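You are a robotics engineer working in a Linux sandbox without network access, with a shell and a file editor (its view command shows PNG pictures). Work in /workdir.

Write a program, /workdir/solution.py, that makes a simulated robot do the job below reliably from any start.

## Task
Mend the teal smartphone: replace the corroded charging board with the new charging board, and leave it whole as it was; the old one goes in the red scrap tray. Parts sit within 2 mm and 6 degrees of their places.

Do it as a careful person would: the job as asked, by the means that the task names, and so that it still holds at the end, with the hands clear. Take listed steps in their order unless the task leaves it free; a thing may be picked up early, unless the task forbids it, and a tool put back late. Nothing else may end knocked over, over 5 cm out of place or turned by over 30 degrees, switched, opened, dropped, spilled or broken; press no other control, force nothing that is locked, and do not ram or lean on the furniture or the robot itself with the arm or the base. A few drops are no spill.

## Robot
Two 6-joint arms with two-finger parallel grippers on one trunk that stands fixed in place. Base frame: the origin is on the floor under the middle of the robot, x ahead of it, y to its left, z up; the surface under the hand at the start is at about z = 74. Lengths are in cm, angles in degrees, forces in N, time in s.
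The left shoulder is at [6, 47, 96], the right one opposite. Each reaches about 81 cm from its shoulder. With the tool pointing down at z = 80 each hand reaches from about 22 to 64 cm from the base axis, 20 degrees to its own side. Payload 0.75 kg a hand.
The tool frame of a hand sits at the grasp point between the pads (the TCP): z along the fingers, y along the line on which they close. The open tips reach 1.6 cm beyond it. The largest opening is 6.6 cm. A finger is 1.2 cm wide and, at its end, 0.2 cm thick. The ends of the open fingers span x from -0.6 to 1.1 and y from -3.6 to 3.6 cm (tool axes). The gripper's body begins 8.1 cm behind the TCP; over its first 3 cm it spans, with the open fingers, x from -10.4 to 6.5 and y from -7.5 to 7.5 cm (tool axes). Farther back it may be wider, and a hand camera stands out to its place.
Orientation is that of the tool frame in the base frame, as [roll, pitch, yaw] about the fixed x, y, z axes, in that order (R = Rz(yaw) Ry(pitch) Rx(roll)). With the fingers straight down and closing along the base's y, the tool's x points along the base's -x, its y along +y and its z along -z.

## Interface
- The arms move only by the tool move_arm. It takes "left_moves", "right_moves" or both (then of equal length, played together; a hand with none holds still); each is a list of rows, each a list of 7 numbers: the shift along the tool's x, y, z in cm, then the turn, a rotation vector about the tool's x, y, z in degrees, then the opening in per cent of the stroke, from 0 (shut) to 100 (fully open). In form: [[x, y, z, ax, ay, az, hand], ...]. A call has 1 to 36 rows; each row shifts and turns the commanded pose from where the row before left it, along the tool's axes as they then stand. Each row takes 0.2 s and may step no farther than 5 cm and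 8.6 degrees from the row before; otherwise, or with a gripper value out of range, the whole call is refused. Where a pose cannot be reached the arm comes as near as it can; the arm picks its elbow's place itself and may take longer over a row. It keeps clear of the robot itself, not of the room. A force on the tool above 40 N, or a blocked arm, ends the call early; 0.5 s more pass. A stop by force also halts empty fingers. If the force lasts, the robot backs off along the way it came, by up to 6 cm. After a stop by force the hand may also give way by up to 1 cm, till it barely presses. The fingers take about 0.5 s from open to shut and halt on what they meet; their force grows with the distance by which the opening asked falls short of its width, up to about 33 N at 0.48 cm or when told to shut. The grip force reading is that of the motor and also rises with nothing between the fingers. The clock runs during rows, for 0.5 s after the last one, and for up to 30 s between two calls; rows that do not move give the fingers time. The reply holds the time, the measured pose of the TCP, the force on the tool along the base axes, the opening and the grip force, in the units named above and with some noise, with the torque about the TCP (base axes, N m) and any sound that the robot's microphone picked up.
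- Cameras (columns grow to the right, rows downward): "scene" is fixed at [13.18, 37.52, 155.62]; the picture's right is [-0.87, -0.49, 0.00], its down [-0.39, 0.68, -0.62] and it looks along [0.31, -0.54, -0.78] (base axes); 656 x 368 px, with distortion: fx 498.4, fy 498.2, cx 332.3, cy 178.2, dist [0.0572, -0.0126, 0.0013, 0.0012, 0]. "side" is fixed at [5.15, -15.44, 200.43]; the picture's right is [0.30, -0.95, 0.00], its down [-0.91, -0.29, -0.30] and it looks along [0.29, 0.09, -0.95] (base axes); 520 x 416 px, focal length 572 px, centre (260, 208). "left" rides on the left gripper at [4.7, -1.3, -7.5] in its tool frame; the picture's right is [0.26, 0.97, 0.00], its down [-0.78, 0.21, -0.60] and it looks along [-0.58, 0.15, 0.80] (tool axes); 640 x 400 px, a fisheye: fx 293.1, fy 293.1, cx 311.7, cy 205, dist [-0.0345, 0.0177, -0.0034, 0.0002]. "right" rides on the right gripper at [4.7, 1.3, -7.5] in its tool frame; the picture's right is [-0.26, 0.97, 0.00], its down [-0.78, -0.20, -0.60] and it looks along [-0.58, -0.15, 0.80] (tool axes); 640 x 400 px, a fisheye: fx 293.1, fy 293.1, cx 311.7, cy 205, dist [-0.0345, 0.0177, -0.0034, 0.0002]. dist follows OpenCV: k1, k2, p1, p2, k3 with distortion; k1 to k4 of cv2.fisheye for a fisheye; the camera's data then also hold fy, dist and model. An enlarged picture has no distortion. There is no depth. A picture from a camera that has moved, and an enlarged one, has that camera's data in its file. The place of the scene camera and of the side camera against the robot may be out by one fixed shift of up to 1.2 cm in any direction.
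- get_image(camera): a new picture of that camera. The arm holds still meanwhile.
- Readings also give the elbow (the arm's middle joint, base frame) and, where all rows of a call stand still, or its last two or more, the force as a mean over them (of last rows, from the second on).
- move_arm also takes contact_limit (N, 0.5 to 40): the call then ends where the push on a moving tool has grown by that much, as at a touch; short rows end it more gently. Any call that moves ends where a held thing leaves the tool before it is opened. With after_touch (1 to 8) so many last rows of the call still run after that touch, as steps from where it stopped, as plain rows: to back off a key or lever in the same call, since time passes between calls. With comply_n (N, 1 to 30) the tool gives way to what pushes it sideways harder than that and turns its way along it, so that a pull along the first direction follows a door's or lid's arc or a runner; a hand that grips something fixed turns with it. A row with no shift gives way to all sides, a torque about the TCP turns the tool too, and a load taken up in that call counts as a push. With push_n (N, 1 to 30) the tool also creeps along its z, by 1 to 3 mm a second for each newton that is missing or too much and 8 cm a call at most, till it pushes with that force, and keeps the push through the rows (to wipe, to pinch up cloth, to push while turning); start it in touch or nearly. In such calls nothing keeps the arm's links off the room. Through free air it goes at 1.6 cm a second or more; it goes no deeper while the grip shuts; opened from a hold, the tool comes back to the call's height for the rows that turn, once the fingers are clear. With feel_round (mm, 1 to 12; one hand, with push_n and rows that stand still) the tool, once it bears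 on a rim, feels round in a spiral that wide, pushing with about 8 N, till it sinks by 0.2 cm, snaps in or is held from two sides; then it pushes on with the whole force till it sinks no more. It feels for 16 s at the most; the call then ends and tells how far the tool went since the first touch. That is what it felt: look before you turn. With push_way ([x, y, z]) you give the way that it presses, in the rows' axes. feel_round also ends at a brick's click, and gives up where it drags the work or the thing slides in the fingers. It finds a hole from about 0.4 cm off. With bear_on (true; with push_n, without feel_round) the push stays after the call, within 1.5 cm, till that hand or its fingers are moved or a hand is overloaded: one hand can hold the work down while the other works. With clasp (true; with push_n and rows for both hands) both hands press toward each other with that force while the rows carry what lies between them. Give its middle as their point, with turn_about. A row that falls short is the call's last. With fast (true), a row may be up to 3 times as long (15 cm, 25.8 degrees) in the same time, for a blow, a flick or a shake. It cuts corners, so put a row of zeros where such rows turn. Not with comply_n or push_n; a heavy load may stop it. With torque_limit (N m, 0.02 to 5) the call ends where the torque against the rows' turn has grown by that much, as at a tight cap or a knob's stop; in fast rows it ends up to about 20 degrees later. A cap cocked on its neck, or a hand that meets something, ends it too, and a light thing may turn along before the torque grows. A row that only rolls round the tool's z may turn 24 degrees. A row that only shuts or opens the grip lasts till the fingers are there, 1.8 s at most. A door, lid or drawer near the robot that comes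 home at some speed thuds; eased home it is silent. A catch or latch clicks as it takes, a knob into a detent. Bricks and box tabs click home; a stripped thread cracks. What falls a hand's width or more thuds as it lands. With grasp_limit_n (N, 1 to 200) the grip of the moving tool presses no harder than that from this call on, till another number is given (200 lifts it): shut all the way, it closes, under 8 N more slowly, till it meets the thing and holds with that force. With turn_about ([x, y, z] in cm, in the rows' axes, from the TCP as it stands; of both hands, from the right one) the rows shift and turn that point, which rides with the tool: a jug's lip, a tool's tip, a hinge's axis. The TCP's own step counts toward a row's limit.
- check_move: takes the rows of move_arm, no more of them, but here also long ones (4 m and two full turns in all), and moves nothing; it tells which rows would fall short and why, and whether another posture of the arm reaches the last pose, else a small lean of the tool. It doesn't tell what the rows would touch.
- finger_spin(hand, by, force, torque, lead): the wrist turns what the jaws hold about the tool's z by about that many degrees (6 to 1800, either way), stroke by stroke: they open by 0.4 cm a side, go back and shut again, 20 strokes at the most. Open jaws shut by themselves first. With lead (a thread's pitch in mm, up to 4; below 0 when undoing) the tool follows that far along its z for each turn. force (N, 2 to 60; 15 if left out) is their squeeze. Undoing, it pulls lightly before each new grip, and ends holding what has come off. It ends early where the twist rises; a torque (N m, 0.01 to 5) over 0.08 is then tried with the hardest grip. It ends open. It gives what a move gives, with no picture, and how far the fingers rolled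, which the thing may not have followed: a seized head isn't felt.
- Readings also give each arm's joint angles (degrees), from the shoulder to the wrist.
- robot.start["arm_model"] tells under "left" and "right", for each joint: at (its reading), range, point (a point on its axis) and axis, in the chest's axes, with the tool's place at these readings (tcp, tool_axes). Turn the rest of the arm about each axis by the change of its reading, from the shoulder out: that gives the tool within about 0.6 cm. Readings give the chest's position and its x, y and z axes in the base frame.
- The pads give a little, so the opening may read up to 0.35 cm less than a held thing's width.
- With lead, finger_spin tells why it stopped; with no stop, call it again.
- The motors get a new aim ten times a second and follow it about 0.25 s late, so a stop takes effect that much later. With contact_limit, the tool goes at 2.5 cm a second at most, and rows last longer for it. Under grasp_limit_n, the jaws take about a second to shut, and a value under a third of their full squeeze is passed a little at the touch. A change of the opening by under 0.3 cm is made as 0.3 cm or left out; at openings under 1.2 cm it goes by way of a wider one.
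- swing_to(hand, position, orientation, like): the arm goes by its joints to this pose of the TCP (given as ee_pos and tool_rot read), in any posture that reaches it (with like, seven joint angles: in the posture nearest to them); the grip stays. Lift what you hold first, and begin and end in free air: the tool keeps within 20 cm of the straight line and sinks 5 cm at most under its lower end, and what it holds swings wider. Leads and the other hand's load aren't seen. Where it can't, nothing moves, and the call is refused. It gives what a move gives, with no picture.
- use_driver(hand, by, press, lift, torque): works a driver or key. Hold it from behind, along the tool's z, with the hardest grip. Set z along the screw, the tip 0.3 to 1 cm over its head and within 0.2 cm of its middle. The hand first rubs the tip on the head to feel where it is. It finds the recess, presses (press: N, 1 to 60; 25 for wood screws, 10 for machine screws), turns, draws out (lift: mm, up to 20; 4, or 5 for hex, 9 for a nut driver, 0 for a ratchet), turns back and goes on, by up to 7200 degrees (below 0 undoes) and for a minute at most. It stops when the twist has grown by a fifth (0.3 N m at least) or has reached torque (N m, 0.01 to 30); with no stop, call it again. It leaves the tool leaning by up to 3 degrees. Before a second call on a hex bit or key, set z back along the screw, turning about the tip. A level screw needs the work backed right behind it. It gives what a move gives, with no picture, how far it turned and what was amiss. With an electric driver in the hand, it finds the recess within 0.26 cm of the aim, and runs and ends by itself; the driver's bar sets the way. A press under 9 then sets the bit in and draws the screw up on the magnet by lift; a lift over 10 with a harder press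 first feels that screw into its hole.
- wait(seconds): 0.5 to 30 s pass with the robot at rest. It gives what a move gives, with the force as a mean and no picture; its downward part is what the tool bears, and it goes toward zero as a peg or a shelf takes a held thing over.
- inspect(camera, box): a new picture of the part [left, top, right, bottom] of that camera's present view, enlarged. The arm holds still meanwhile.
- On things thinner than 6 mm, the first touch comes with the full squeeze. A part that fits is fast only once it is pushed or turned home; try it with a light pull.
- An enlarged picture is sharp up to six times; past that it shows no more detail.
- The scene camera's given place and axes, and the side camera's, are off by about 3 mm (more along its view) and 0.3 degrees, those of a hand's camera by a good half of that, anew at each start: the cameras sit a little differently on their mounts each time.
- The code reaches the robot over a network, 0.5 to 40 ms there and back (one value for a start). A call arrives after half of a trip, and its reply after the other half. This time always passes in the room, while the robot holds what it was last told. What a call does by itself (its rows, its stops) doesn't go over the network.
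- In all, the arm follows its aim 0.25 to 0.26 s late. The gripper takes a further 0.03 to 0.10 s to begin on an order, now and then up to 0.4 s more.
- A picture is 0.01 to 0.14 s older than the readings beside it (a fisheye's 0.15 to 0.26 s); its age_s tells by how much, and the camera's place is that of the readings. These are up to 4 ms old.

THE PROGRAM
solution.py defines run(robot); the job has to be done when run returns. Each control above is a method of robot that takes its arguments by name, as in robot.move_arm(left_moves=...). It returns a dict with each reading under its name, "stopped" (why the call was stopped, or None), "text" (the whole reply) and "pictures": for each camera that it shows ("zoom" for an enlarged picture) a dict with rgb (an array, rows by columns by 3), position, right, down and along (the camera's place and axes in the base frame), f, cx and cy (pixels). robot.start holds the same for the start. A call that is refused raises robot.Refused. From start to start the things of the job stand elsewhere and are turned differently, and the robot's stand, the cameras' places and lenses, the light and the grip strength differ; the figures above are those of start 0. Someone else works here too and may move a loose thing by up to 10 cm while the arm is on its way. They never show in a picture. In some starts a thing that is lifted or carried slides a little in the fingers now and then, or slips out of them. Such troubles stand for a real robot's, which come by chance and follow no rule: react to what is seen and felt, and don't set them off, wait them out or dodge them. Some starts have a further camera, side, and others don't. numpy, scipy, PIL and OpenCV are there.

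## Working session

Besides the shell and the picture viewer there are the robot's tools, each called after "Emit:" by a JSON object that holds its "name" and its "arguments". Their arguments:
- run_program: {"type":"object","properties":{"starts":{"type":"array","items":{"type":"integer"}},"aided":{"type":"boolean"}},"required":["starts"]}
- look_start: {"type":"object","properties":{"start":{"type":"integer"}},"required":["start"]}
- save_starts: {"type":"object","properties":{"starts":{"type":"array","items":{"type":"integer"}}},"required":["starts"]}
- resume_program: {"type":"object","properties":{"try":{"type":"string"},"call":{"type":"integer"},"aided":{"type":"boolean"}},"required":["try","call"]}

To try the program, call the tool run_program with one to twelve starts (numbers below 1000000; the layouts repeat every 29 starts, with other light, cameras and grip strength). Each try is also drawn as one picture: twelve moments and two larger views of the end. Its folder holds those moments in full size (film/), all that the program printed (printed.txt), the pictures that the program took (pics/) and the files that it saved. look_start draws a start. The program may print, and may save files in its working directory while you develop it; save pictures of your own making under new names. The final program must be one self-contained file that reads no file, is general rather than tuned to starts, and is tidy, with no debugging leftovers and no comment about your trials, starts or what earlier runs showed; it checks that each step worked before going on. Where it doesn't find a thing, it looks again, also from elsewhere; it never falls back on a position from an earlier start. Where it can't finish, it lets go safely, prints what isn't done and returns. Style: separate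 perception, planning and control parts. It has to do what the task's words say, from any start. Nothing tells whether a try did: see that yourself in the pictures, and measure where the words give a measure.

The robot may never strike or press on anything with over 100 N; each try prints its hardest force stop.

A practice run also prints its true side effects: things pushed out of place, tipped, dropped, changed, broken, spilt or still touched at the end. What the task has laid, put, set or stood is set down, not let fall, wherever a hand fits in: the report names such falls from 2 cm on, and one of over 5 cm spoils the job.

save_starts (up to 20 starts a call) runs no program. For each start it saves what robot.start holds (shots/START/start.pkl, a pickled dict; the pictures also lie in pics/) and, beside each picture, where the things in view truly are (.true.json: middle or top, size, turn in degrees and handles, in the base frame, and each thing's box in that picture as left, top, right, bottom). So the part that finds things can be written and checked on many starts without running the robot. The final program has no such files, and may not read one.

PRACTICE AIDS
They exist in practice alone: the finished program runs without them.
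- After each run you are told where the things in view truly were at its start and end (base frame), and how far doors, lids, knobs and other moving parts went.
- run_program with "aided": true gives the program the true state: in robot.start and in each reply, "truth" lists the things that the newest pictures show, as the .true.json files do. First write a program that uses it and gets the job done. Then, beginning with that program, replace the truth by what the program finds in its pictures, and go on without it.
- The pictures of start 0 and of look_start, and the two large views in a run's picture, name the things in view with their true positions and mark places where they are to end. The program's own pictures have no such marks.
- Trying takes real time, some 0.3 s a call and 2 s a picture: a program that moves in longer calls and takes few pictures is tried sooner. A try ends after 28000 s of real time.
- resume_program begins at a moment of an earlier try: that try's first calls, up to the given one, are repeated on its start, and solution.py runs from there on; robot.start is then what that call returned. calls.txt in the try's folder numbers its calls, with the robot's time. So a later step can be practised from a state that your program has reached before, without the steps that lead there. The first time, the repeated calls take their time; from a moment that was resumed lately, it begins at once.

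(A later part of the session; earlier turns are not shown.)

```bash
cd /workdir; sed -n 1143,1402p solution.py
```

```text
class Arm:
    """One soft arm.  Its joints stick within a band about their aim, so each aim is led by that band."""

    BAND, WIDENING = np.array([0.17, 1.19, 0.3, 0.08, 0.24, 0.12]), np.array([0, 0.012, -0.011, 0, 0, 0])
    SAG, SAGGING = np.array([0, -0.6, 0, 0, 0, 0]), np.array([0, -0.025, 0, 0, 0, 0])
    TOLERANCE = np.array([0.03, 0.03, 0.08, 0.8, 0.8, 0.5])
    RELUCTANCE = np.array([3.0, 2.0, 1.5, 0.4, 0.5, 0.3])

    def __init__(self, robot, side):
        self.robot, self.side, self.chain = robot, side, Chain(robot.start, side)
        self.opening, self.offset, self.snaps = 100.0, np.zeros(6), 0
        self.note(robot.start)
        self.aim = self.tool.copy()

    def note(self, reply):
        """Take over the readings of a reply."""
        side = self.side
        rotation = Rotation.from_euler("xyz", reply[side + "_tool_rot"], degrees=True).as_matrix()
        self.tool = pose(reply[side + "_ee_pos"], rotation)
        self.joints = self.chain.solve(self.tool, np.array(reply[side + "_joint angles"])[Chain.LIVE])
        self.gap, self.force = reply[side + "_finger_gap"], np.array(reply[side + "_force"])
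        self.stopped = reply.get("stopped")
        heard = " ".join(line for line in reply.get("text", "").split("\n") if line.startswith("heard"))
        self.snaps += heard.count("snap") + heard.count("click") - heard.count("pop")

    def send(self, aims, rest=0, **options):
        """Run through these joint aims, one row for each."""
        rows = []
        for joints in aims:
            target = self.chain.forward(joints)[0]
            step = step_of(inverse(self.aim) @ target)
            for left in range(int(max(np.linalg.norm(step[:3]) / 4.5, np.linalg.norm(step[3:]) / 8) + 1), 0, -1):
                step = (step_of(inverse(self.aim) @ target) / left).round(2)
                self.aim = self.aim @ nudge(step)
                rows.append([*map(float, step), self.opening])
        rows += [[0.0] * 6 + [self.opening]] * rest
        for first in range(0, len(rows), 36):
            reply = self.robot.move_arm(**{self.side + "_moves": rows[first:first + 36]}, **options)
            self.note(reply)
            if self.stopped:
                self.aim = self.tool.copy()
                return
            if "out of reach" in reply["text"]:
                self.stopped = "stopped short of a pose out of its reach"
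                self.aim = self.chain.forward(self.joints + self.lead(self.joints, np.sign(aims[-1] - self.joints)))[0]
                return

    def lead(self, joints, way):
        """How far the aims must lie beyond the joints to move them a given way; that grows with the arm's reach."""
        reach = np.linalg.norm((apply(self.chain.forward(joints)[0], self.chain.wrist) - self.chain.shoulder)[:2])
        return self.offset + self.SAG + self.SAGGING * (reach - 44) + (self.BAND + self.WIDENING * (reach - 44)) * way

    def follow(self, path, rest=0, learn=0.5, **options):
        """Move through a list of joint positions."""
        ways = np.tanh(np.diff([self.joints, *path], axis=0) / 0.06)
        self.send([joints + self.lead(joints, way) for joints, way in zip(path, ways)], rest, **options)
        if not self.stopped:
            self.offset = np.clip(self.offset + learn * np.clip(path[-1] - self.joints, -0.8, 0.8), -1.5, 1.5)

    def line(self, goal, pace):
        """Joint positions along the straight way to a tool pose, drawn in where that would stretch the arm further."""
        chain, joints, end = self.chain, self.joints, self.chain.posture(goal)
        count = int(max(np.linalg.norm(miss(goal, self.tool)[:3]) / pace, np.abs(end - joints)[3:].max() / 7.5) + 1)
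        path, farthest = [], max(chain.stretch(self.tool), chain.stretch(goal), REACH)
        for share in np.arange(1, count + 1) / count:
            between = chain.forward(self.joints + share * (end - self.joints))[0]
            between[:3, 3] = self.tool[:3, 3] + share * (goal[:3, 3] - self.tool[:3, 3])
            outward = (apply(between, chain.wrist) - chain.shoulder)[:2]
            between[:2, 3] -= outward * max(0.0, chain.stretch(between) / farthest - 1)
            joints = chain.solve(between, joints)
            path.append(joints)
        return path

    def stand_aside(self, inward=0.0):
        """Go to a pose high on the arm's own side, out of the way of the other arm and of the cameras."""
        self.opening, (x, y, z) = 100.0, self.chain.shoulder
        self.follow(self.line(pose([x + 30, 0.8 * y - inward * np.sign(y), z], attitude()), 4.0), rest=2)

    def near(self, goal, point):
        """Joints close to the present ones that put a point of the tool where it is at the goal pose."""
        joints = self.joints.copy()
        for _ in range(3):
            tool, jacobian = self.chain.forward(joints)
            jacobian[:3] += np.radians(np.cross(jacobian[3:].T, tool[:3, :3] @ point)).T
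            error = miss(goal @ pose(point), tool @ pose(point))
            joints += np.linalg.lstsq(np.r_[jacobian / self.TOLERANCE[:, None], np.diag(self.RELUCTANCE)],
                                      np.r_[error / self.TOLERANCE, self.RELUCTANCE * (self.joints - joints)],
                                      rcond=None)[0]
        return joints


TIP = pose([0.4, 0, 1.59])
STROKE = 6.6
OPEN_FINGERS = [(FINGERS[sign], pose([0, sign * STROKE / 2, 0])) for sign in (-1, 1)]
SINK, BEAR = np.array([0, 1, 0, 0, 0, 0]), np.array([0, 1, 0.35, 0, 0, 0])


def attitude(yaw=0.0, lean=0.0):
    """Fingers down and closing across the given heading, with their tips leaning toward it."""
    return turn([0, 0, yaw]) @ turn([0, -lean, 0]) @ np.diag([-1.0, 1.0, -1.0])


def raised(place, height):
    return pose([0, 0, height]) @ place


class Hand:
    """An arm with its fingers and its camera.  It is steered by the pose of its finger tips in the holder's frame."""

    def __init__(self, arm, holder):
        self.robot, self.side, self.arm = arm.robot, arm.side, arm
        self.lens = View(arm.robot.start["pictures"][arm.side])
        self.mount, self.base = inverse(arm.chain.tool) @ self.lens.pose, inverse(holder)
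        self.shift, self.skew = np.zeros(3), np.eye(3)
        self.oriented, self.clarity, self.squeeze = False, 0.55, 200

    @property
    def tip(self):
        read = self.base @ self.arm.tool @ TIP
        return pose(read[:3, 3] + self.shift, self.skew @ read[:3, :3])

    @property
    def camera(self):
        return self.tip @ inverse(TIP) @ self.mount

    @property
    def lowest(self):
        """The height of the lower corner of the finger tips."""
        return self.tip[2, 3] - 0.5 * abs(self.tip[2, 0])

    def fingers(self):
        return [(FINGERS[sign], self.tip @ inverse(TIP) @ pose([0, sign * self.arm.gap / 2, 0])) for sign in (-1, 1)]

    def tool_for(self, tip):
        return inverse(self.base) @ pose(tip[:3, 3] - self.shift, self.skew.T @ tip[:3, :3]) @ inverse(TIP)

    def correct(self, motion):
        """Take into account that the fixed things appear moved by this much."""
        true, tip = inverse(motion) @ self.tip, self.tip
        self.shift = self.shift + true[:3, 3] - tip[:3, 3]
        self.skew = turn(turn_of(true[:3, :3] @ tip[:3, :3].T @ self.skew))

    def distance(self, point):
        """How far a point is from the shoulder, on the level."""
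        return np.linalg.norm((point - apply(self.base, self.arm.chain.shoulder))[:2])

    def stretch(self, tip):
        """How far the arm has to reach for a pose; infinite if it would meet the trunk or a joint's end."""
        chain, tool = self.arm.chain, self.tool_for(tip)
        stretch = chain.stretch(tool)
        if stretch > 60 or chain.room(tool) < 0:
            return stretch if stretch > 60 else np.inf
        joints = chain.posture(tool)
        return stretch if ((joints > chain.range[:, 0] + 4) & (joints < chain.range[:, 1] - 4)).all() else np.inf

    def look(self, points=None, least=110):
        """A picture, enlarged so that it holds these points if any are given."""
        self.arm.note(self.robot.wait(seconds=0.5))
        if points is None:
            view = View(self.robot.get_image(camera=self.side)["pictures"][self.side])
        else:
            view = enlarge(self.robot, self.side, self.lens, apply(inverse(self.camera), points), least)
        view.pose = self.camera
        return view

    def calibrate(self):
        """Find how the camera sits on the hand from a picture of the open fingers, if that is the clearest so far."""
        view = self.look(np.concatenate([apply(place, body.corners[:4]) for body, place in self.fingers()]), 280)
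        result = fit(view, self.fingers(), [], [], self.tip, [0.4, 0.4, 0.4, 0.2, 0.2, 0.2], reach=0.6)
        if result.support > self.clarity:
            self.mount, self.clarity = inverse(result.motion @ self.tip @ inverse(TIP)) @ self.camera, result.support

    def check(self):
        if self.arm.stopped:
            raise Trouble(f"the {self.side} arm {self.arm.stopped}")

    def grip(self, opening, squeeze=200):
        self.arm.opening = float(np.clip(100 * opening / STROKE, 0, 100))
        self.arm.send([], rest=2, **({} if squeeze == self.squeeze else {"grasp_limit_n": squeeze}))
        self.squeeze = squeeze

    def go(self, tip, pace=3.0, **options):
        self.arm.follow(self.arm.line(self.tool_for(tip), pace), **options)
        self.check()

    def rise(self, height, pace=1.0, **options):
        self.go(raised(self.tip, height), pace, **{"learn": 0.0, **options})

    def travel(self, tip, floor):
        """Go to a pose in free air, no lower than the floor on the way, and come to rest for a picture."""
        far, pace = np.linalg.norm((tip - self.tip)[:2, 3]) > 1.5, 3.0 if self.arm.opening else 2.0
        if far and self.tip[2, 3] < floor - 0.4:
            self.rise(floor - self.tip[2, 3])
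        if far and tip[2, 3] < floor - 0.3:
            self.go(raised(tip, floor - tip[2, 3]), pace)
            self.go(tip, pace=1.0, rest=1)
        else:
            self.go(tip, pace, rest=2)

    def step(self, tip, point=(0, 0, 0), **options):
        """One small move that puts a point, given in the frame of the tips, where it is at this pose."""
        joints = self.arm.near(self.tool_for(tip), apply(TIP, point))
        self.arm.follow([(joints + self.arm.joints) / 2, joints], **options)
        self.check()

    def touch(self):
        """Sink till something bears the hand.  Only the shoulder is moved, so the tips do not slide once in touch."""
        arm = self.arm
        for _ in range(5):
            joints, level = arm.joints, self.tip[2, 3]
            drop_per_degree = -arm.chain.forward(joints)[1][2] @ SINK
            arm.follow([joints + angle * SINK for angle in (0.33, 0.66, 1.0)], learn=0.0)
            self.check()
            if (arm.joints - joints) @ SINK < 0.4 or level - self.tip[2, 3] < 0.3 * drop_per_degree:
                return
        raise Trouble(f"the {self.side} hand feels nothing under it")

    def slide(self, shift):
        """Move along what the hand rests on, bearing on it with a few newtons."""
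        path = self.arm.line(self.tool_for(pose(shift) @ self.tip), 0.5)
        self.arm.follow([joints + 0.8 * SINK for joints in path], rest=1, learn=0.0)
        self.check()

    def ease(self):
        """Take the weight off what the hand rests on, so that the fingers can slide on it."""
        arm, level = self.arm, self.tip[2, 3]
        for share in (0.4, 0.0):
            arm.send([arm.joints + arm.lead(arm.joints, -share * SINK)], rest=1)
            self.check()
            if self.tip[2, 3] < level + 0.1:
                return
            self.touch()

    def relax(self):
        """Let no joint pull hard, so that the hand neither creeps nor springs while the fingers move."""
        arm = self.arm
        arm.offset[0] = 0.0
        pull = arm.chain.solve(arm.aim, arm.joints) - arm.joints - arm.lead(arm.joints, 0.0)
        arm.send([arm.joints + arm.lead(arm.joints, 0.4 * np.clip(pull / arm.BAND, -1, 1))])
        self.check()

    def bear(self, force):
        """Push ever harder on what the hand rests on, till it snaps or the force is reached."""
        arm, snaps = self.arm, self.arm.snaps
        start = arm.joints + arm.lead(arm.joints, SINK)
        for angle in np.arange(1.5, 6.0, 0.6):
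            arm.send([start + angle * BEAR], rest=2)
            if arm.stopped or arm.snaps > snaps or arm.force[2] > force:
                break

    def settle(self, tip, points, across, upright, tries=4):
        """Step toward a pose till the readings put these points within the given distances of their goals."""
        for _ in range(tries):
            self.step(tip, np.mean(points, 0), rest=1)
            errors = apply(self.tip, points) - apply(tip, points)
            if np.linalg.norm(errors[:, :2], axis=1).max() < across and abs(errors[:, 2].mean()) < upright:
                break


# ----------------------------------------------------------------------------- planning
```

```bash
cd /workdir; sed -n 1660,2076p solution.py
```

```text
class Handling:
    """Looking for things, and taking, setting down, seating and pressing one part."""

    def __init__(self, robot):
        self.robot, self.bench, self.space = robot, Bench(), FreeSpace()
        self.arms, self.hands, self.active = [Arm(robot, side) for side in ("right", "left")], [], None

    # ---- getting about

    def cruise(self, part=None):
        """The height of the finger tips at which they, and a part that may swing in them, pass over everything."""
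        top = max(apply(thing.pose, thing.corners())[:, 2].max() for thing in self.bench.known() if thing is not part)
        if part and part.hand:
            corners = apply(part.pose, part.corners()) - part.hand.tip[:3, 3]
            swing = 0.15 * np.linalg.norm(corners[:, :2], axis=1).max()
            return max(top + 0.9, min(top + 0.9 + swing, BENCH + 4.6)) - corners[:, 2].min()
        return top + 1.5

    def retire(self, hand):
        """Take an empty hand up and to its own side, out of the other's way."""
        if self.bench.held_by(hand) is None:
            hand.rise(max(0.0, 8 - hand.tip[2, 3]), pace=2.0)
            hand.arm.stand_aside()

    def use(self, hand):
        if self.active not in (None, hand):
            self.retire(self.active)
        self.active = hand
        if not hand.oriented:
            self.orient(hand)

    # ---- looking

    def orient(self, hand):
        """Find how a hand's camera sits and, where it can, the holder; gives the views that showed the holder."""
        bench, views = self.bench, []
        hand.arm.opening = 100.0
        body = Body([solid for thing in [bench.holder, *bench.phone()] for solid in thing.body.solids])
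        shoulder = apply(hand.base, hand.arm.chain.shoulder)
        heading = np.degrees(np.arctan2(-shoulder[1], -shoulder[0]))
        for back, height, yaw in ((5, 14, 0), (15, 9, 0), (12, 14, heading), (18, 7, heading), (8, 18, -heading / 2)):
            hand.travel(vantage(hand, turn([0, 0, yaw]) @ [-back, 0, 0], height, attitude(yaw)), height)
            if hand.clarity < 0.86:
                hand.calibrate()
            view = hand.look()
            for place in likely_places(view, body, 0.0, np.zeros(2), 8, count=2, yaws=range(-12, 13, 4)):
                hand.correct(place)
                view.pose = hand.camera
                if bench.anchor(hand, view, 1.2):
                    views.append(view)
                    break
                hand.correct(inverse(place))
                view.pose = hand.camera
            if views and hand.clarity >= 0.86:
                break
        hand.oriented = True
        return views

    def search(self, thing):
        """Look for a thing from one place after another, and more closely at what may be it."""
        bench, thing.lost, thing.seated = self.bench, True, False
        thing.trail.append(np.zeros(3) if thing.place is None else thing.middle)
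        load = bench.held_by(self.active)
        hands = [self.active] + [hand for hand in self.hands if hand is not self.active and not load]
        height, lean = (self.cruise(load), load.lean) if load else (7.0, 0)
        stances = [(0, lean), (90, lean), (-90, lean)] + ([] if load else [(0, -25)])
        best = 0.33, None
        for hand, tip, middle in lookouts(hands, self.space, thing.trail[0], height, stances):
            self.use(hand)
            hand.arm.opening = 0.0 if load else 100.0
            hand.travel(tip, min(height, 6))
            view = hand.look()
            if np.linalg.norm(tip[:2, 3]) < 14:
                bench.anchor(hand, view, 0.7)
            bench.review(hand, view)
            spots, rated = [], []
            for thing.body in thing.forms:
                rated += [(score, place, apply(place, thing.corners(1.0))) for score, place in
                          bench.identify(hand, view, thing, bench.guesses(hand, view, thing, middle, 15))]
            for score, place, corners in sorted(rated, key=lambda entry: -entry[0]):
                new = all(np.linalg.norm((corners.mean(0) - spot)[:2]) > 1 for spot in spots)
                if new and score > 0.15 and best[0] < 0.62 and len(spots) < 3:
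                    spots.append(corners.mean(0))
                    closer = hand.look(corners)
                    for thing.body in thing.forms:
                        rating, found = bench.close_up(hand, closer, thing, place)
                        best = best_of([best, (rating, (thing.body, found))])
            if best[0] >= 0.62:
                break
        if best[1] is None:
            raise Trouble(f"the {thing.name} is not to be seen")
        (thing.body, thing.place), thing.lost = best[1], False

    def phone_view(self, hand, point=None):
        """A picture of the part of the phone round a point or the fingers, by which the hand's pose is corrected."""
        middle = np.clip(hand.tip[:3, 3] if point is None else point, [-4, -1, 0.5], [2, 1, 0.5])
        view = hand.look([middle + (x, y, 0) for x in (-4.2, 4.2) for y in (-4.6, 4.6)])
        hidden = any(thing.trail and thing.over_holder for thing in self.bench.known())
        if not self.bench.anchor(hand, view, 0.3 if hand.tip[2, 3] < 2.5 else 0.7) and not hidden:
            raise Trouble("the holder is not to be seen")
        return view

    def watch(self, hand, part, reach):
        """Look at a part under the fingers; it may be off by reach."""
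        bench = self.bench
        if part.over_holder:
            view = self.phone_view(hand)
            latched = part.seated and part.presses
            found = latched or bench.measure(hand, view, part, 0.4 * reach, 5 * reach, 0.1 * reach, 1.5 * reach)
            found = found or reach < 0.5 or part.seated and part.misses or bench.resembles(hand, view, part) > 0.4
            if part.seated and not found:
                part.grip.misses += 1
                raise Trouble(f"the {part.name} does not seem to lie in its seat")
        else:
            view = hand.look(apply(part.place, part.corners(reach + 0.2)))
            found = bench.measure(hand, view, part, reach, 10 * reach, 0.4 * reach, 1.5 * reach, close_up=True)
            resemblance = bench.resembles(hand, view, part)
            found = resemblance > 0.7 or found and (reach < 0.5 or resemblance > 0.25)
        if not found:
            score, place = bench.close_up(hand, view, part, part.place)
            part.place, part.lost = (place, False) if score > 0.5 else (part.place, True)
            raise Trouble(f"the {part.name} is not where it was")

    def spot_is_clear(self, hand, part, place, tilt):
        """Look, from beside it, whether the bench is still bare where a held part is to go."""
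        outline = footprint(part, place, 0.2)
        tip = self.tip_for(part, place, tilt)
        tip[2, 3] = self.cruise(part)
        hand.travel(sidelong(hand, part, tip, outline, self.space), tip[2, 3])
        view = hand.look()
        points, marked = marks_on_bench(view, sum(self.bench.surroundings(hand), []), outline.mean(0), 9)
        inside = Delaunay(outline).find_simplex(points[:, :2]) >= 0
        if (marked & inside).sum() < 8:
            return True
        self.space.block(points[marked])
        self.bench.trace(hand, view)
        return False

    # ---- handling one part

    def pick(self, part, hand, grip, lean, play):
        self.use(hand)
        part.grip, part.lean = grip, lean
        hand.arm.opening = min(100.0, 100 * (grip.width + play) / STROKE)
        clear = part.body.high[2] - grip.point[2] + 0.4
        hand.travel(raised(part.place @ part.hold, clear + 2.2), self.cruise())
        self.watch(hand, part, 1.0)
        hand.go(raised(part.place @ part.hold, clear + 0.2), pace=1.0)
        grip.misses += 1
        for _ in range(2):
            self.approach(hand, part, clear, 0.15)
            if -self.grip_error(hand, part)[2] > clear + 0.8:
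                raise Trouble(f"something stops the fingers above the {part.name}")
            if np.abs(self.grip_error(hand, part)[:2]).max() < 0.13:
                break
        if part.over_holder:
            self.reach_in(hand, part)
        else:
            self.stand_by(hand, part, play)
        snaps = hand.arm.snaps - bool(part.seated and part.presses)
        hand.grip(0, part.squeeze)
        too_high = part.seated and -self.grip_error(hand, part)[2] > 0.17 + 0.05 * part.misses
        if too_high or not self.grips(hand, part):
            self.adjust_grip(hand, part)
            raise Trouble(f"the fingers did not close well on the {part.name}")
        part.start_afresh()
        taken = step_of(inverse(part.place @ part.hold) @ hand.tip) * [1, 0, 1, 0, 1, 0]
        part.hand, part.in_hand, part.seated = hand, inverse(part.hold @ nudge(taken)), False
        self.free(part, snaps)
        self.check_grip(part)

    def free(self, part, snaps):
        """Lift a gripped part.  If the phone's frame pops out of its catch and comes along, twist the part in it."""
        hand, frame, start = part.hand, self.bench.frame, part.hand.tip
        inside = part.over_holder and part not in (frame, self.bench.cover, self.bench.closed)
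        for twist in (4, -4, 0):
            self.lift(part)
            if not inside or frame.seated and hand.arm.snaps >= snaps:
                return
            frame.seated, before = False, frame.place
            hand.go(raised(start, 1.5), 0.3, learn=0.0)
            if self.bench.measure(hand, self.phone_view(hand), frame, 0.6, 3, 0.4, 5) and self.misfit(part)[1] > 0.75:
                frame.seated = (self.misfit(frame) < [0.2, 0.08]).all()
                return
            frame.place = before
            hand.go(start, 0.2, learn=0.0)
            turned = before @ pose(part.grip.point, yaw=twist) @ pose(-part.grip.point)
            hand.settle(raised(turned @ inverse(part.in_hand), 0.05), apply(part.in_hand, part.base()), 0.1, 0.2, 3)
        self.let_go(hand, part, part.play)
        raise Trouble(f"the {part.name} sticks in the frame")

    def lift(self, part):
        hand, start = part.hand, part.hand.tip
        for height, pace in ((0.45, 0.15), (1.0, 0.2), (2.0, 0.35), (3.0, 0.5), (4.0, 0.5)):
            hand.go(raised(start, height), pace, learn=0.0)
            if hand.tip[2, 3] - start[2, 3] > 0.6:
                return
        raise Trouble(f"the {part.name} does not come loose")

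    def drag(self, part, hand, tip, shift):
        """Slide a part over the bench, under the shut finger tips, to where it can be gripped."""
        on_part = inverse(part.place) @ tip
        self.use(hand)
        hand.arm.opening = 100.0
        hand.travel(raised(tip, 2.0), self.cruise())
        self.bench.measure(hand, hand.look(apply(part.place, part.corners(1.2))), part, 1.0, 10, 0.1, 1.0)
        hand.grip(0)
        hand.settle(raised(part.place @ on_part, 0.4), [(0, 0, 0)], 0.2, 0.2)
        hand.touch()
        hand.slide(shift)
        hand.rise(1.5, pace=0.3)
        part.move(pose(shift))
        part.start_afresh()
        self.search(part)

    def grips(self, hand, part):
        return abs(hand.arm.gap - (part.grip.width - 0.1)) < 0.2

    def check_grip(self, part):
        if not self.grips(part.hand, part):
            raise Trouble(f"the {part.name} slipped out of the fingers")

    def adjust_grip(self, hand, part):
        """After a grip that closed on something else, aim a little higher; after one that missed, a little lower."""
        if part.seated:
            part.grip.point[2] += 0.05 * np.sign(hand.arm.gap - part.grip.width)
        hand.grip(max(part.grip.width, hand.arm.gap) + 0.5)

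    def grip_error(self, hand, part):
        """How far the finger tips are from their place on a part: along them, across them and downward."""
        level = inverse(part.grip.hold(0))
        return (level @ inverse(part.place) @ hand.tip - level @ part.hold)[:3, 3]

    def approach(self, hand, part, height, upright):
        points = [(0, sign * part.grip.width / 2, 0) for sign in (-1, 1)]
        hand.settle(raised(part.place @ part.hold, height), points, 0.12, upright, tries=3)
        self.watch(hand, part, 0.3)

    def reach_in(self, hand, part):
        """Bring the open fingers to a part in the phone, by sight."""
        for tries_left in range(4, -1, -1):
            self.approach(hand, part, 0.0, 0.06)
            if (np.abs(self.grip_error(hand, part)) < [0.2, 0.2, 0.08]).all() or not tries_left:
                hand.relax()
                if (np.abs(self.grip_error(hand, part)) < [0.25, 0.25, 0.12]).all():
                    return

    def stand_by(self, hand, part, play):
        """Stand the open fingers down on either side of a part, which tells just how low it lies."""
        def above_sole(height):
            return raised(part.place @ part.hold, part.sole - part.grip.point[2] + height)

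        for attempt in range(4):
            if attempt:
                hand.rise(0.4, pace=0.2)
            hand.settle(above_sole(0.3), [(0, 0, 0)], min(0.15, play / 6), 0.2, 3)
            hand.touch()
            sole = apply(part.place, [*part.grip.point[:2], part.sole])
            rise = hand.lowest - sole[2]
            if rise > 0.38 + 0.05 * part.misses:
                hand.rise(0.5, pace=0.2)
                break
            if rise > -0.6:
                sight = sole - hand.camera[:3, 3]
                part.move(pose(sight * rise / sight[2]))
            if part.step or rise <= -0.6:
                hand.settle(above_sole(part.step), [(0, 0, 0)], 0.2, 0.08)
                hand.relax()
            else:
                hand.ease()
            view = hand.look(apply(part.place, part.corners(0.7)))
            if not any(self.bench.measure(hand, view, part, reach, 10 * reach, 0.01, 0.5) for reach in (0.3, 0.8)):
                hand.rise(1.2, pace=0.3, rest=2)
                self.watch(hand, part, 1.0)
                if attempt < 2:
                    continue
                break
            along, across, down = self.grip_error(hand, part)
            if (np.array([abs(along), abs(across), -down]) < np.array([0.25, 0.45, 0.15]) + 0.05 * attempt).all():
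                return
        raise Trouble(f"the fingers do not come down beside the {part.name}")

    def let_go(self, hand, part, play):
        part.place, part.hand = part.pose, None
        hand.grip(part.grip.width + play)

    def tip_for(self, part, place, tilt=0.0):
        """The pose of the finger tips that puts a held part at a pose, or stands it there on its edge by a tilt."""
        tip = place @ inverse(part.in_hand) @ pose(rotation=turn([0, -tilt, 0]))
        level, tilted = (apply(where, part.body.corners)[:, 2].min() for where in (place, tip @ part.in_hand))
        return raised(tip, level - tilted)

    def set_down(self, part, place, slack, tilt=0.0):
        """Set a held part down at a pose; False if it meets something higher above that than the slack."""
        hand, tip = part.hand, self.tip_for(part, place, tilt)
        hand.travel(raised(tip, 1.2), self.cruise(part))
        self.check_grip(part)
        hand.step(raised(tip, 0.25), learn=0.0)
        hand.touch()
        rise = hand.tip[2, 3] - tip[2, 3]
        if rise > slack:
            hand.rise(1.5, pace=0.4)
            return False
        hand.correct(pose([0, 0, min(rise, 0.5)]))
        hand.ease()
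        self.let_go(hand, part, 1.2)
        part.place = pose((part.middle - apply(place, part.body.middle)) * [1, 1, 0]) @ place
        hand.rise(0.8, pace=0.3)
        hand.rise(2.4, rest=2)
        self.watch(hand, part, 0.7)
        return True

    def tip_over(self, part, place, tilt):
        """Stand a tumbled plate on its edge so that it falls on its back.  A flat one is rolled on in a light grip."""
        hand, tip = part.hand, self.tip_for(part, place, tilt)
        hand.travel(raised(tip, 1.2), self.cruise(part) + 1.5)
        self.check_grip(part)
        hand.step(raised(tip, 0.25), learn=0.0)
        hand.touch()
        hand.ease()
        if not part.body.slope:
            hand.grip(0, 6)
            hand.slide(turn([0, 0, yaw_of(tip)]) @ [1.8, 0, -0.5])
        self.let_go(hand, part, 1.2)
        part.lost = True
        hand.rise(2.4, pace=0.4)

    def misfit(self, part):
        """How far the lower corners of a part are beside their seat in the phone at most, and above it on the whole."""
        errors = apply(inverse(self.bench.seat(part)) @ part.pose, part.base()) - part.base()
        return np.array([np.linalg.norm(errors[:, :2], axis=1).max(), errors[:, 2].mean()])

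    def check_slide(self, part):
        """See from close up whether a narrow part has slid along the fingers, which a wider picture does not tell."""
        hand, before = part.hand, part.in_hand
        if not part.wide:
            view = hand.look(apply(part.pose, part.corners(0.7)))
            self.bench.measure(hand, view, part, 0.5, 5, 0.3, 1.0, close_up=True)
            slide = (apply(part.in_hand, part.body.middle) - apply(before, part.body.middle))[2]
            if abs(slide) < 0.15:
                part.in_hand = before

    def find_in_fingers(self, part, view, reaches):
        """Correct the pose of a held part by a view; it may have slid in the fingers or swung round them."""
        hand, before = part.hand, part.in_hand
        for reach, swing in [(reach, 0) for reach in reaches] + [(1.0, swing) for swing in (7, -7, 14, -14)]:
            part.in_hand = pose(rotation=turn([0, swing, 0])) @ before
            if self.bench.measure(hand, view, part, reach, 10 * reach, 0.1 * reach, 3 * reach):
                return
        part.in_hand = before
        raise Trouble(f"the {part.name} is not to be seen in the fingers")

    def seat(self, part):
        """Line a held part up just above its seat, and let it go."""
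        bench, hand = self.bench, part.hand
        above = bench.seat(part) @ inverse(part.in_hand)
        above[2, 3] = self.cruise(part)
        hand.travel(above, above[2, 3])
        self.check_slide(part)
        for attempt in range(15):
            self.check_grip(part)
            self.find_in_fingers(part, self.phone_view(hand), (0.4, 1.0) if attempt == 0 else (0.2, 0.5, 1.0))
            if (self.misfit(part) < [0.06 + 0.004 * attempt, part.hover + 0.12]).all():
                hand.relax()
                if (self.misfit(part) < [0.09 + 0.004 * attempt, part.hover + 0.2]).all():
                    self.let_go(hand, part, part.play)
                    return hand.rise(0.6, pace=0.2)
            points = apply(part.in_hand, part.base())
            goal = raised(bench.seat(part), part.hover) @ inverse(part.in_hand)
            if attempt % 5:
                hand.settle(goal, points, 0.05, 0.1, tries=5)
            else:
                hand.arm.offset[0] = 0.0
                hand.settle(raised(goal, 0.4), points, 0.15, 0.1, tries=2)
        raise Trouble(f"the {part.name} cannot be lined up with its seat")

    def locate(self, hand, part):
        """Find from its sides just how a part lies on the phone or the holder; False if it is not to be seen there."""
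        bench, sightings = self.bench, []
        hand.arm.opening = 100.0
        for tip in side_views(hand, part.middle):
            hand.travel(tip, 2.6)
            view = self.phone_view(hand, part.middle)
            if any(bench.measure(hand, view, part, reach, 12 * reach, 0.3 * reach, 6 * reach) for reach in (0.4, 1.2)):
                sightings.append((view, part.middle, bench.surroundings(hand, [part])))
            if len(sightings) == part.sides:
                triangulate(part, sightings)
                return True
        return False

    def is_seated(self, hand, part, slack):
        """Draw the hand back and look whether a part lies in its seat, or loose on its catch, within the slack."""
        hand.rise(max(0.0, 2.6 - hand.tip[2, 3]))
        part.place, part.seated = self.bench.seat(part), False
        part.lost = not self.locate(hand, part)
        part.seated = not part.lost and (self.misfit(part) < [slack + 0.08, slack + 0.25 * bool(part.presses)]).all()
        for thing in self.bench.phone():
            thing.place = self.bench.seat(thing)
        return part.seated

    def press(self, hand, part, point):
        """Push on a point of a part with the shut finger tips, till it snaps home."""
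        top = self.bench.frame.place @ pose(point)
        lean = easiest_lean(hand, lambda lean: [top @ pose(rotation=attitude(0, lean))])[0]
        slant = np.sin(np.radians(lean))
        spot = top @ pose([0.3 * np.sign(slant), 0, 0.5 * abs(slant)], attitude(0, lean))
        hand.arm.opening, snaps = 0.0, hand.arm.snaps
        hand.travel(raised(spot, 1.5), self.cruise())
        hand.grip(0)
        self.phone_view(hand)
        hand.settle(raised(spot, 0.5), [(0, 0, 0)], 0.1, 0.15)
        hand.touch()
        if hand.arm.snaps <= snaps:
            hand.bear(32)
        hand.rise(0.8, pace=0.3)
TRIES = 9
```

```bash
cd /workdir; sed -n 2076,2366p solution.py; sed -n 836,866p solution.py
```

```text
class Repair(Handling):
    """The steps of the job.  Each goes on from the state that it finds, so it can be tried again."""

    failures = 0

    def steps(self):
        bench = self.bench
        *inside, cover = bench.stack
        return ([("look over the bench", self.survey, ()), ("take off the back cover", self.open_phone, (cover,))]
                + [(f"take out the {part.name}", self.take_out, (part,)) for part in inside[::-1]]
                + [("put the corroded board in the scrap tray", self.scrap, (bench.old,))]
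                + [(f"fit the {part.name}", self.install, (part,)) for part in [bench.new, *bench.stack]])

    def overview(self):
        """A picture from each camera.  After a failure, the hands take turns to look from ever nearer the middle."""
        scout = self.arms[(self.failures + 1) % 2]
        for arm in self.arms:
            arm.stand_aside()
        if self.failures:
            scout.stand_aside(inward=20 + 2 * self.failures)
        pictures = {name: self.robot.get_image(camera=name)["pictures"][name] for name in self.robot.start["pictures"]}
        if self.failures:
            scout.stand_aside()
        return pictures

    def survey(self):
        bench = self.bench
        holder, views = find_holder(self.overview())
        self.hands = sorted((Hand(arm, holder) for arm in self.arms), key=lambda hand: hand.distance(np.zeros(3)))
        main = self.active = self.hands[0]
        close_views = self.orient(main)
        if not close_views:
            raise Trouble(f"the {main.side} hand's camera does not find the holder")
        for view in close_views + views:
            self.space.add(view)
        for thing, lift in ((bench.mat, 0.0), (bench.tray, 0.0), (bench.new, PEDESTAL)):
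            score, place = bench.sight(main, close_views + views, thing, lift)
            thing.place = place if score > 0.35 else None
            if score < 0.55 and thing is not bench.mat:
                self.search(thing)
        bench.pad.place = bench.new.place.copy()
        self.hands.sort(key=lambda hand: hand.distance(np.zeros(3)) + 0.15 * hand.distance(bench.new.middle))
        self.reserve_spots()

    def reserve_spots(self):
        bench, main, grip = self.bench, self.hands[0], self.bench.new.grips[0]
        tray_hand = tray_plan(bench.tray, bench.old, self.hands)[0]
        if tray_hand is not main or lean_for(main, grip, [bench.new.place])[1] > 1.5:
            self.reserve(bench.new, [(hand, grip.hold(15)) for hand in self.hands])
        for part in sorted(bench.stack, key=lambda part: -np.prod((part.body.high - part.body.low)[:2])):
            self.reserve(part, [(main, part.grip.hold(lean_for(main, part.grip, [part.place])[0]))])

    def reserve(self, part, reachers):
        """Set a place on the bench aside for a part, if there is one that the (hand, hold) pairs reach."""
        self.space.spots.pop(part, None)
        for margin in (0.5, 0.1):
            place = self.space.find(part, self.bench.known(), reachers, np.array([-10.0, 0.0]), margin)
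            if place is not None:
                self.space.spots[part] = place
                return place
        return None

    def spot_for(self, part, reachers):
        """A place on the bench for a part, if need be one set aside for another part or seen to be taken before."""
        for relent in (lambda: None, self.space.spots.clear, lambda: self.space.blocked.fill(0)):
            relent()
            if self.reserve(part, reachers) is not None:
                return self.space.spots[part]
        raise Trouble(f"there is no room on the bench for the {part.name}")

    def park(self, part, others=()):
        """Set a held part down on the bare bench, where its own hand and the other (hand, hold) pairs reach it."""
        hand, grip, place = part.hand, part.grip, self.space.spots.get(part)
        tilt = grip.last_lean - part.lean if grip.last_lean else 0
        reachers = [(hand, grip.hold(part.lean + tilt / 2)), *others]
        if tilt:
            reachers.append((hand, pose(turn([0, 0, grip.yaw]) @ [-2.5, 0, 0]) @ grip.hold(grip.last_lean)))
        for attempt in range(6):
            if attempt or place is None or any(one.stretch(place @ hold) > REACH + 1 for one, hold in reachers):
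                place = self.spot_for(part, reachers)
            if self.spot_is_clear(hand, part, place, tilt / 2):
                if tilt:
                    return self.tip_over(part, place, tilt)
                if self.set_down(part, place, 0.55 + 0.15 * attempt):
                    return
                self.space.block(grid_over(footprint(part, place, 0)))
        raise Trouble(f"no bare place is to be found for the {part.name}")

    def find(self, part):
        """Make sure where a part is that was lost or could not be taken from the holder, and that it lies face up."""
        if part.misses and part.over_holder and not (part.lost or part.hand or part.seated and part.presses):
            part.lost = not self.pinpoint(part)
        for _ in range(6):
            if part.lost:
                self.search(part)
                if part.over_holder:
                    self.pinpoint(part)
            if not part.tumbled:
                return
            if not part.hand:
                self.take(part, [], [])
            self.park(part)
        raise Trouble(f"the {part.name} does not come to lie face up")

    def pinpoint(self, part):
        hand = min(self.hands, key=lambda hand: hand.distance(part.middle) + 3 * (hand is not self.active))
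        self.use(hand)
        found = self.locate(hand, part)
        part.seated = part.seated and (self.misfit(part) < [0.18, 0.15]).all()
        return found

    def take(self, part, takers, goals):
        """Pick a part up; if it lies awkwardly on the bench, slide it free first."""
        cost, plan = grip_plan(self.bench, part, self.hands, takers, goals)
        awkward = cost > 18 and apply(part.place, part.base())[:, 2].min() < BENCH + 0.3
        way = awkward and drag_plan(self.bench, self.space, part, self.hands)
        if way:
            self.drag(part, *way)
            cost, plan = grip_plan(self.bench, part, self.hands, takers, goals)
        if plan is None:
            part.lost = True
            raise Trouble(f"the {part.name} lies out of reach")
        self.pick(part, *plan)

    def bring(self, part, takers, goals):
        """Get a part into one of the hands that can take it to these poses, if need be by way of the bench."""
        grip = part.grips[0]
        for _ in range(3):
            if not part.hand:
                self.take(part, takers, goals)
            in_reach = all(part.hand.stretch(goal @ part.hold) < REACH + 2 for goal in goals)
            if part.hand in takers and part.grip is grip and in_reach:
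                return
            hand = min(takers, key=lambda hand: lean_for(hand, grip, goals)[1] + (hand is not self.hands[0]))
            self.park(part, [(hand, grip.hold(max(15, lean_for(hand, grip, goals)[0])))])
        raise Trouble(f"neither hand can bring the {part.name} to its place")

    def take_out(self, part):
        self.find(part)
        if not part.hand and part.over_holder:
            self.take(part, self.hands, [])
        if part.hand:
            self.park(part)

    def open_phone(self, cover):
        """Take the cover off.  If the holder's catch lets go first, put the whole phone back and begin anew."""
        bench, closed = self.bench, self.bench.closed
        if closed.place is not None:
            self.install(closed)
            cover.place, cover.seated, closed.place, closed.seated = bench.seat(cover), True, None, False
        self.take_out(cover)
        hand = self.active
        hand.travel(vantage(hand, np.array([-2.0, 0, 0]), 4), self.cruise())
        if holder_is_empty(hand.look(), hand.fingers()):
            closed.place = on_bench(closed, cover.middle[:2], yaw_of(cover.place))
            self.phone_view(hand)
            raise Trouble("the whole phone came out of its holder")
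        open_catches = -sum(arm.snaps for arm in self.arms)
        bench.frame.seated = open_catches < 2

    def scrap(self, part):
        bench, tray = self.bench, self.bench.tray
        if tray.lost:
            self.search(tray)
        self.find(part)
        outline = apply(inverse(tray.place) @ part.place, part.base())[:, :2]
        if not part.hand and (np.abs(outline) < TRAY.high[:2]).all():
            return
        hand, place, lean = tray_plan(tray, part, self.hands)
        if bench.new in self.space.spots:
            self.space.spots[part] = self.space.spots[bench.new]
        self.bring(part, [hand], [])
        self.space.spots.pop(part, None)
        tip = self.tip_for(part, place, lean - part.lean)
        tip[2, 3] = self.cruise(part)
        hand.travel(tip, tip[2, 3])
        view = hand.look(apply(tray.place, tray.corners(1.0)))
        if not bench.measure(hand, view, tray, 1.5, 8, 0.3, 1.0) or bench.resembles(hand, view, tray) < 0.3:
            tray.lost = True
            raise Trouble("the scrap tray is not where it was")
        tray.place = pose([*tray.place[:2, 3], 0], yaw=yaw_of(tray.place))
        _, place, lean = tray_plan(tray, part, [hand])
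        if not self.set_down(part, place, 0.55 + 0.2 * self.failures, lean - part.lean):
            raise Trouble("the corroded board does not come down on the tray's floor")

    def install(self, part):
        if part.hand:
            self.park(part)
        self.find(part)
        if part.bed and part.refusals > 1:
            self.take_out(part)
            part.refusals = 0
            self.is_seated(self.active, part.bed, 0.12)
        if part.bed and not part.bed.seated:
            self.install(part.bed)
        self.bring(part, self.hands, [self.bench.seat(part)])
        self.space.spots.pop(part, None)
        hand, snaps = part.hand, part.hand.arm.snaps
        self.seat(part)
        if not self.is_seated(hand, part, 0.095 + 0.02 * min(self.failures, 4)):
            part.refusals += 1
            raise Trouble(f"the {part.name} did not drop into its seat")
        for point in 2 * list(part.presses):
            if hand.arm.snaps <= snaps:
                self.press(hand, part, point)
        if part.presses and hand.arm.snaps <= snaps:
            part.seated, part.refusals = False, 2
            raise Trouble(f"the {part.name} did not snap home")

    # ---- when a step goes wrong

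    def tend_frame(self):
        """Put the phone's frame back into the holder, if a part has pulled it out."""
        frame = self.bench.frame
        if not frame.seated and self.bench.held_by(self.active) in (None, frame):
            if not frame.hand and self.is_seated(self.active, frame, 0.13):
                self.press(self.active, frame, *frame.presses)
            else:
                self.install(frame)

    def attempt(self, step, *arguments):
        for self.failures in range(TRIES):
            try:
                if self.failures:
                    self.recover()
                self.tend_frame()
                return step(*arguments)
            except Trouble as trouble:
                if self.failures == TRIES - 1:
                    raise
                print(f"Trying again: {trouble}.")

    def recover(self):
        """Bring the working hand to a safe height, and note whether it has lost what it held."""
        hand = self.active
        if hand is None:
            return
        part = self.bench.held_by(hand)
        if part and not self.grips(hand, part):
            part.place, part.hand, part.lost = part.pose, None, True
            part = None
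        hand.arm.stopped, hand.arm.offset = None, np.zeros(6)
        if not part and hand.arm.gap > 0.3 and hand.arm.opening == 0:
            hand.grip(hand.arm.gap + 0.8)
        height = max(hand.tip[2, 3], self.cruise(part))
        if hand.arm.chain.room(hand.arm.tool) < 0.5:
            hand.go(vantage(hand, hand.tip[:3, 3], height, hand.tip[:3, :3]), pace=0.4, learn=0.0)
        hand.rise(height - hand.tip[2, 3], pace=0.4)

    def finish(self):
        """Set down what is still held, and take the hands clear."""
        if self.active is None:
            return
        for action in (self.recover, self.unload, lambda: self.retire(self.active)):
            try:
                action()
            except (Trouble, self.robot.Refused) as trouble:
                print(f"While letting go: {trouble}.")

    def unload(self):
        """Park a held part, or else lower it where it was taken from till it rests there."""
        hand = self.active
        part = self.bench.held_by(hand)
        if part is None:
            return
        try:
            self.park(part)
        except Trouble:
            self.recover()
            if part.hand:
                hand.travel(raised(self.tip_for(part, part.place), 0.8), self.cruise(part))
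                hand.touch()
                self.let_go(hand, part, part.play)


def run(robot):
    repair = Repair(robot)
    steps = repair.steps()
    try:
        while steps:
            _, step, arguments = steps[0]
            repair.attempt(step, *arguments)
            steps.pop(0)
    except Exception as trouble:
        print(f"Stopped: {trouble}.")
        print("Not done: " + "; ".join(name for name, _, _ in steps) + ".")
    else:
        print("The new charging board is in, the phone is closed, and the old board lies in the scrap tray.")
    repair.finish()
class Bench:
    """The things of the job, and how pictures tell where they are."""

    def __init__(self):
        on_board = dict(height=0.5, grips=[(-5.2, -2.02, 0, 0.73), (-5.15, -2.02, 90, 1.27)],
                        play=0.77, hover=0.3, sole=0.45)
        self.old = Part("corroded board", OLD_BOARD, **on_board)
        self.new = Part("new board", NEW_BOARD, **on_board, place=None)
        cable = Part("link cable", CABLE, 0.5, [(2.65, -0.8, 0, 1.4), (-4.55, -0.8, 0, 1.4)],
                     0.8, 0.33, [(-1, -0.8, 0.38)], bed=self.new, two_sided=True)
        battery = Part("battery", BATTERY, 0.63, [(x, 0, 0, 4.4) for x in (-0.9, -2.7, 0.9)] + [(-0.9, 0, 90, 5.6)],
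                       0.8, 0.3)
        speaker = Part("loudspeaker", SPEAKER, 0.85, [(-5, 1.55, 0, 1.5), (-5, 1.55, 90, 1.4)],
                       0.6, 0.2, step=0.3, two_sided=True)
        guard = Part("connector guard", GUARD, 0.96, [(-5, -0.55, -90, 1.7), (-5, -0.55, 0, 2.0)],
                     0.6, 0.3, [(-5, -0.55, 1.2)], bed=speaker, two_sided=True)
        guard.forms.update({body: tumbled_grips(body) for body in TUMBLED_GUARD})
        coil = Part("charging coil", COIL, 0.78, [(-0.8, 0, 0, 5.0), (-0.8, 0, 90, 4.0)],
                    0.8, 0.5, squeeze=12, bed=battery, two_sided=True)
        self.cover = Part("back cover", COVER, 0.75, [(x, 0, 0, 5.8) for x in (-1.5, -4, 3)],
                          0.8, 0.4, [(0, 0, 1.38)], sides=1, bed=coil)
        self.stack = [cable, battery, speaker, guard, coil, self.cover]
        self.frame = Part("phone's frame", FRAME, 0.18, [(-1.5, 0, 0, 5.8)], 0.8, 0.3, [(0, 0.5, 0.4)])
        self.closed = Part("closed phone", CLOSED_PHONE, 0.18, [(x, 0, 0, 5.8) for x in (-1.5, 1.5)],
                           0.8, 0.3, self.cover.presses, sides=1, place=None)
        self.holder, self.tray = Thing("holder", HOLDER, np.eye(4)), Thing("scrap tray", TRAY, two_sided=True)
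        self.pad, self.mat = Thing("pad", PAD), Thing("ribbed mat", MAT, two_sided=True)
        self.holder.seated = False

    @property
    def things(self):
```

```bash
cd /workdir; cat > /tmp/sheet.py <<'E'
import sys,glob,os,cv2,numpy as np
d=sys.argv[1]; a=int(sys.argv[2]); b=int(sys.argv[3]); S=int(sys.argv[4]) if len(sys.argv)>4 else 130
fs=sorted(glob.glob(d+'/pics/*.png'),key=lambda f:int(os.path.basename(f).split('_')[0]))
fs=[f for f in fs if a<=int(os.path.basename(f).split('_')[0])<=b]
tiles=[]
for f in fs:
    t=cv2.resize(cv2.imread(f),(S,S),interpolation=cv2.INTER_AREA);cv2.putText(t,os.path.basename(f).split('_')[0],(2,14),0,.5,(0,255,255),2);tiles.append(t)
n=1700//S
while len(tiles)%n: tiles.append(0*tiles[0])
cv2.imwrite(sys.argv[5] if len(sys.argv)>5 else '/workdir/view/a.png',np.vstack([np.hstack(tiles[i:i+n]) for i in range(0,len(tiles),n)]))
print(len(fs))
E
python3 /tmp/sheet.py runs/082_start1043 0 9999 130 view/a.png; python3 /tmp/sheet.py runs/082_start1046 0 9999 130 view/b.png
```

```text
126
119
```

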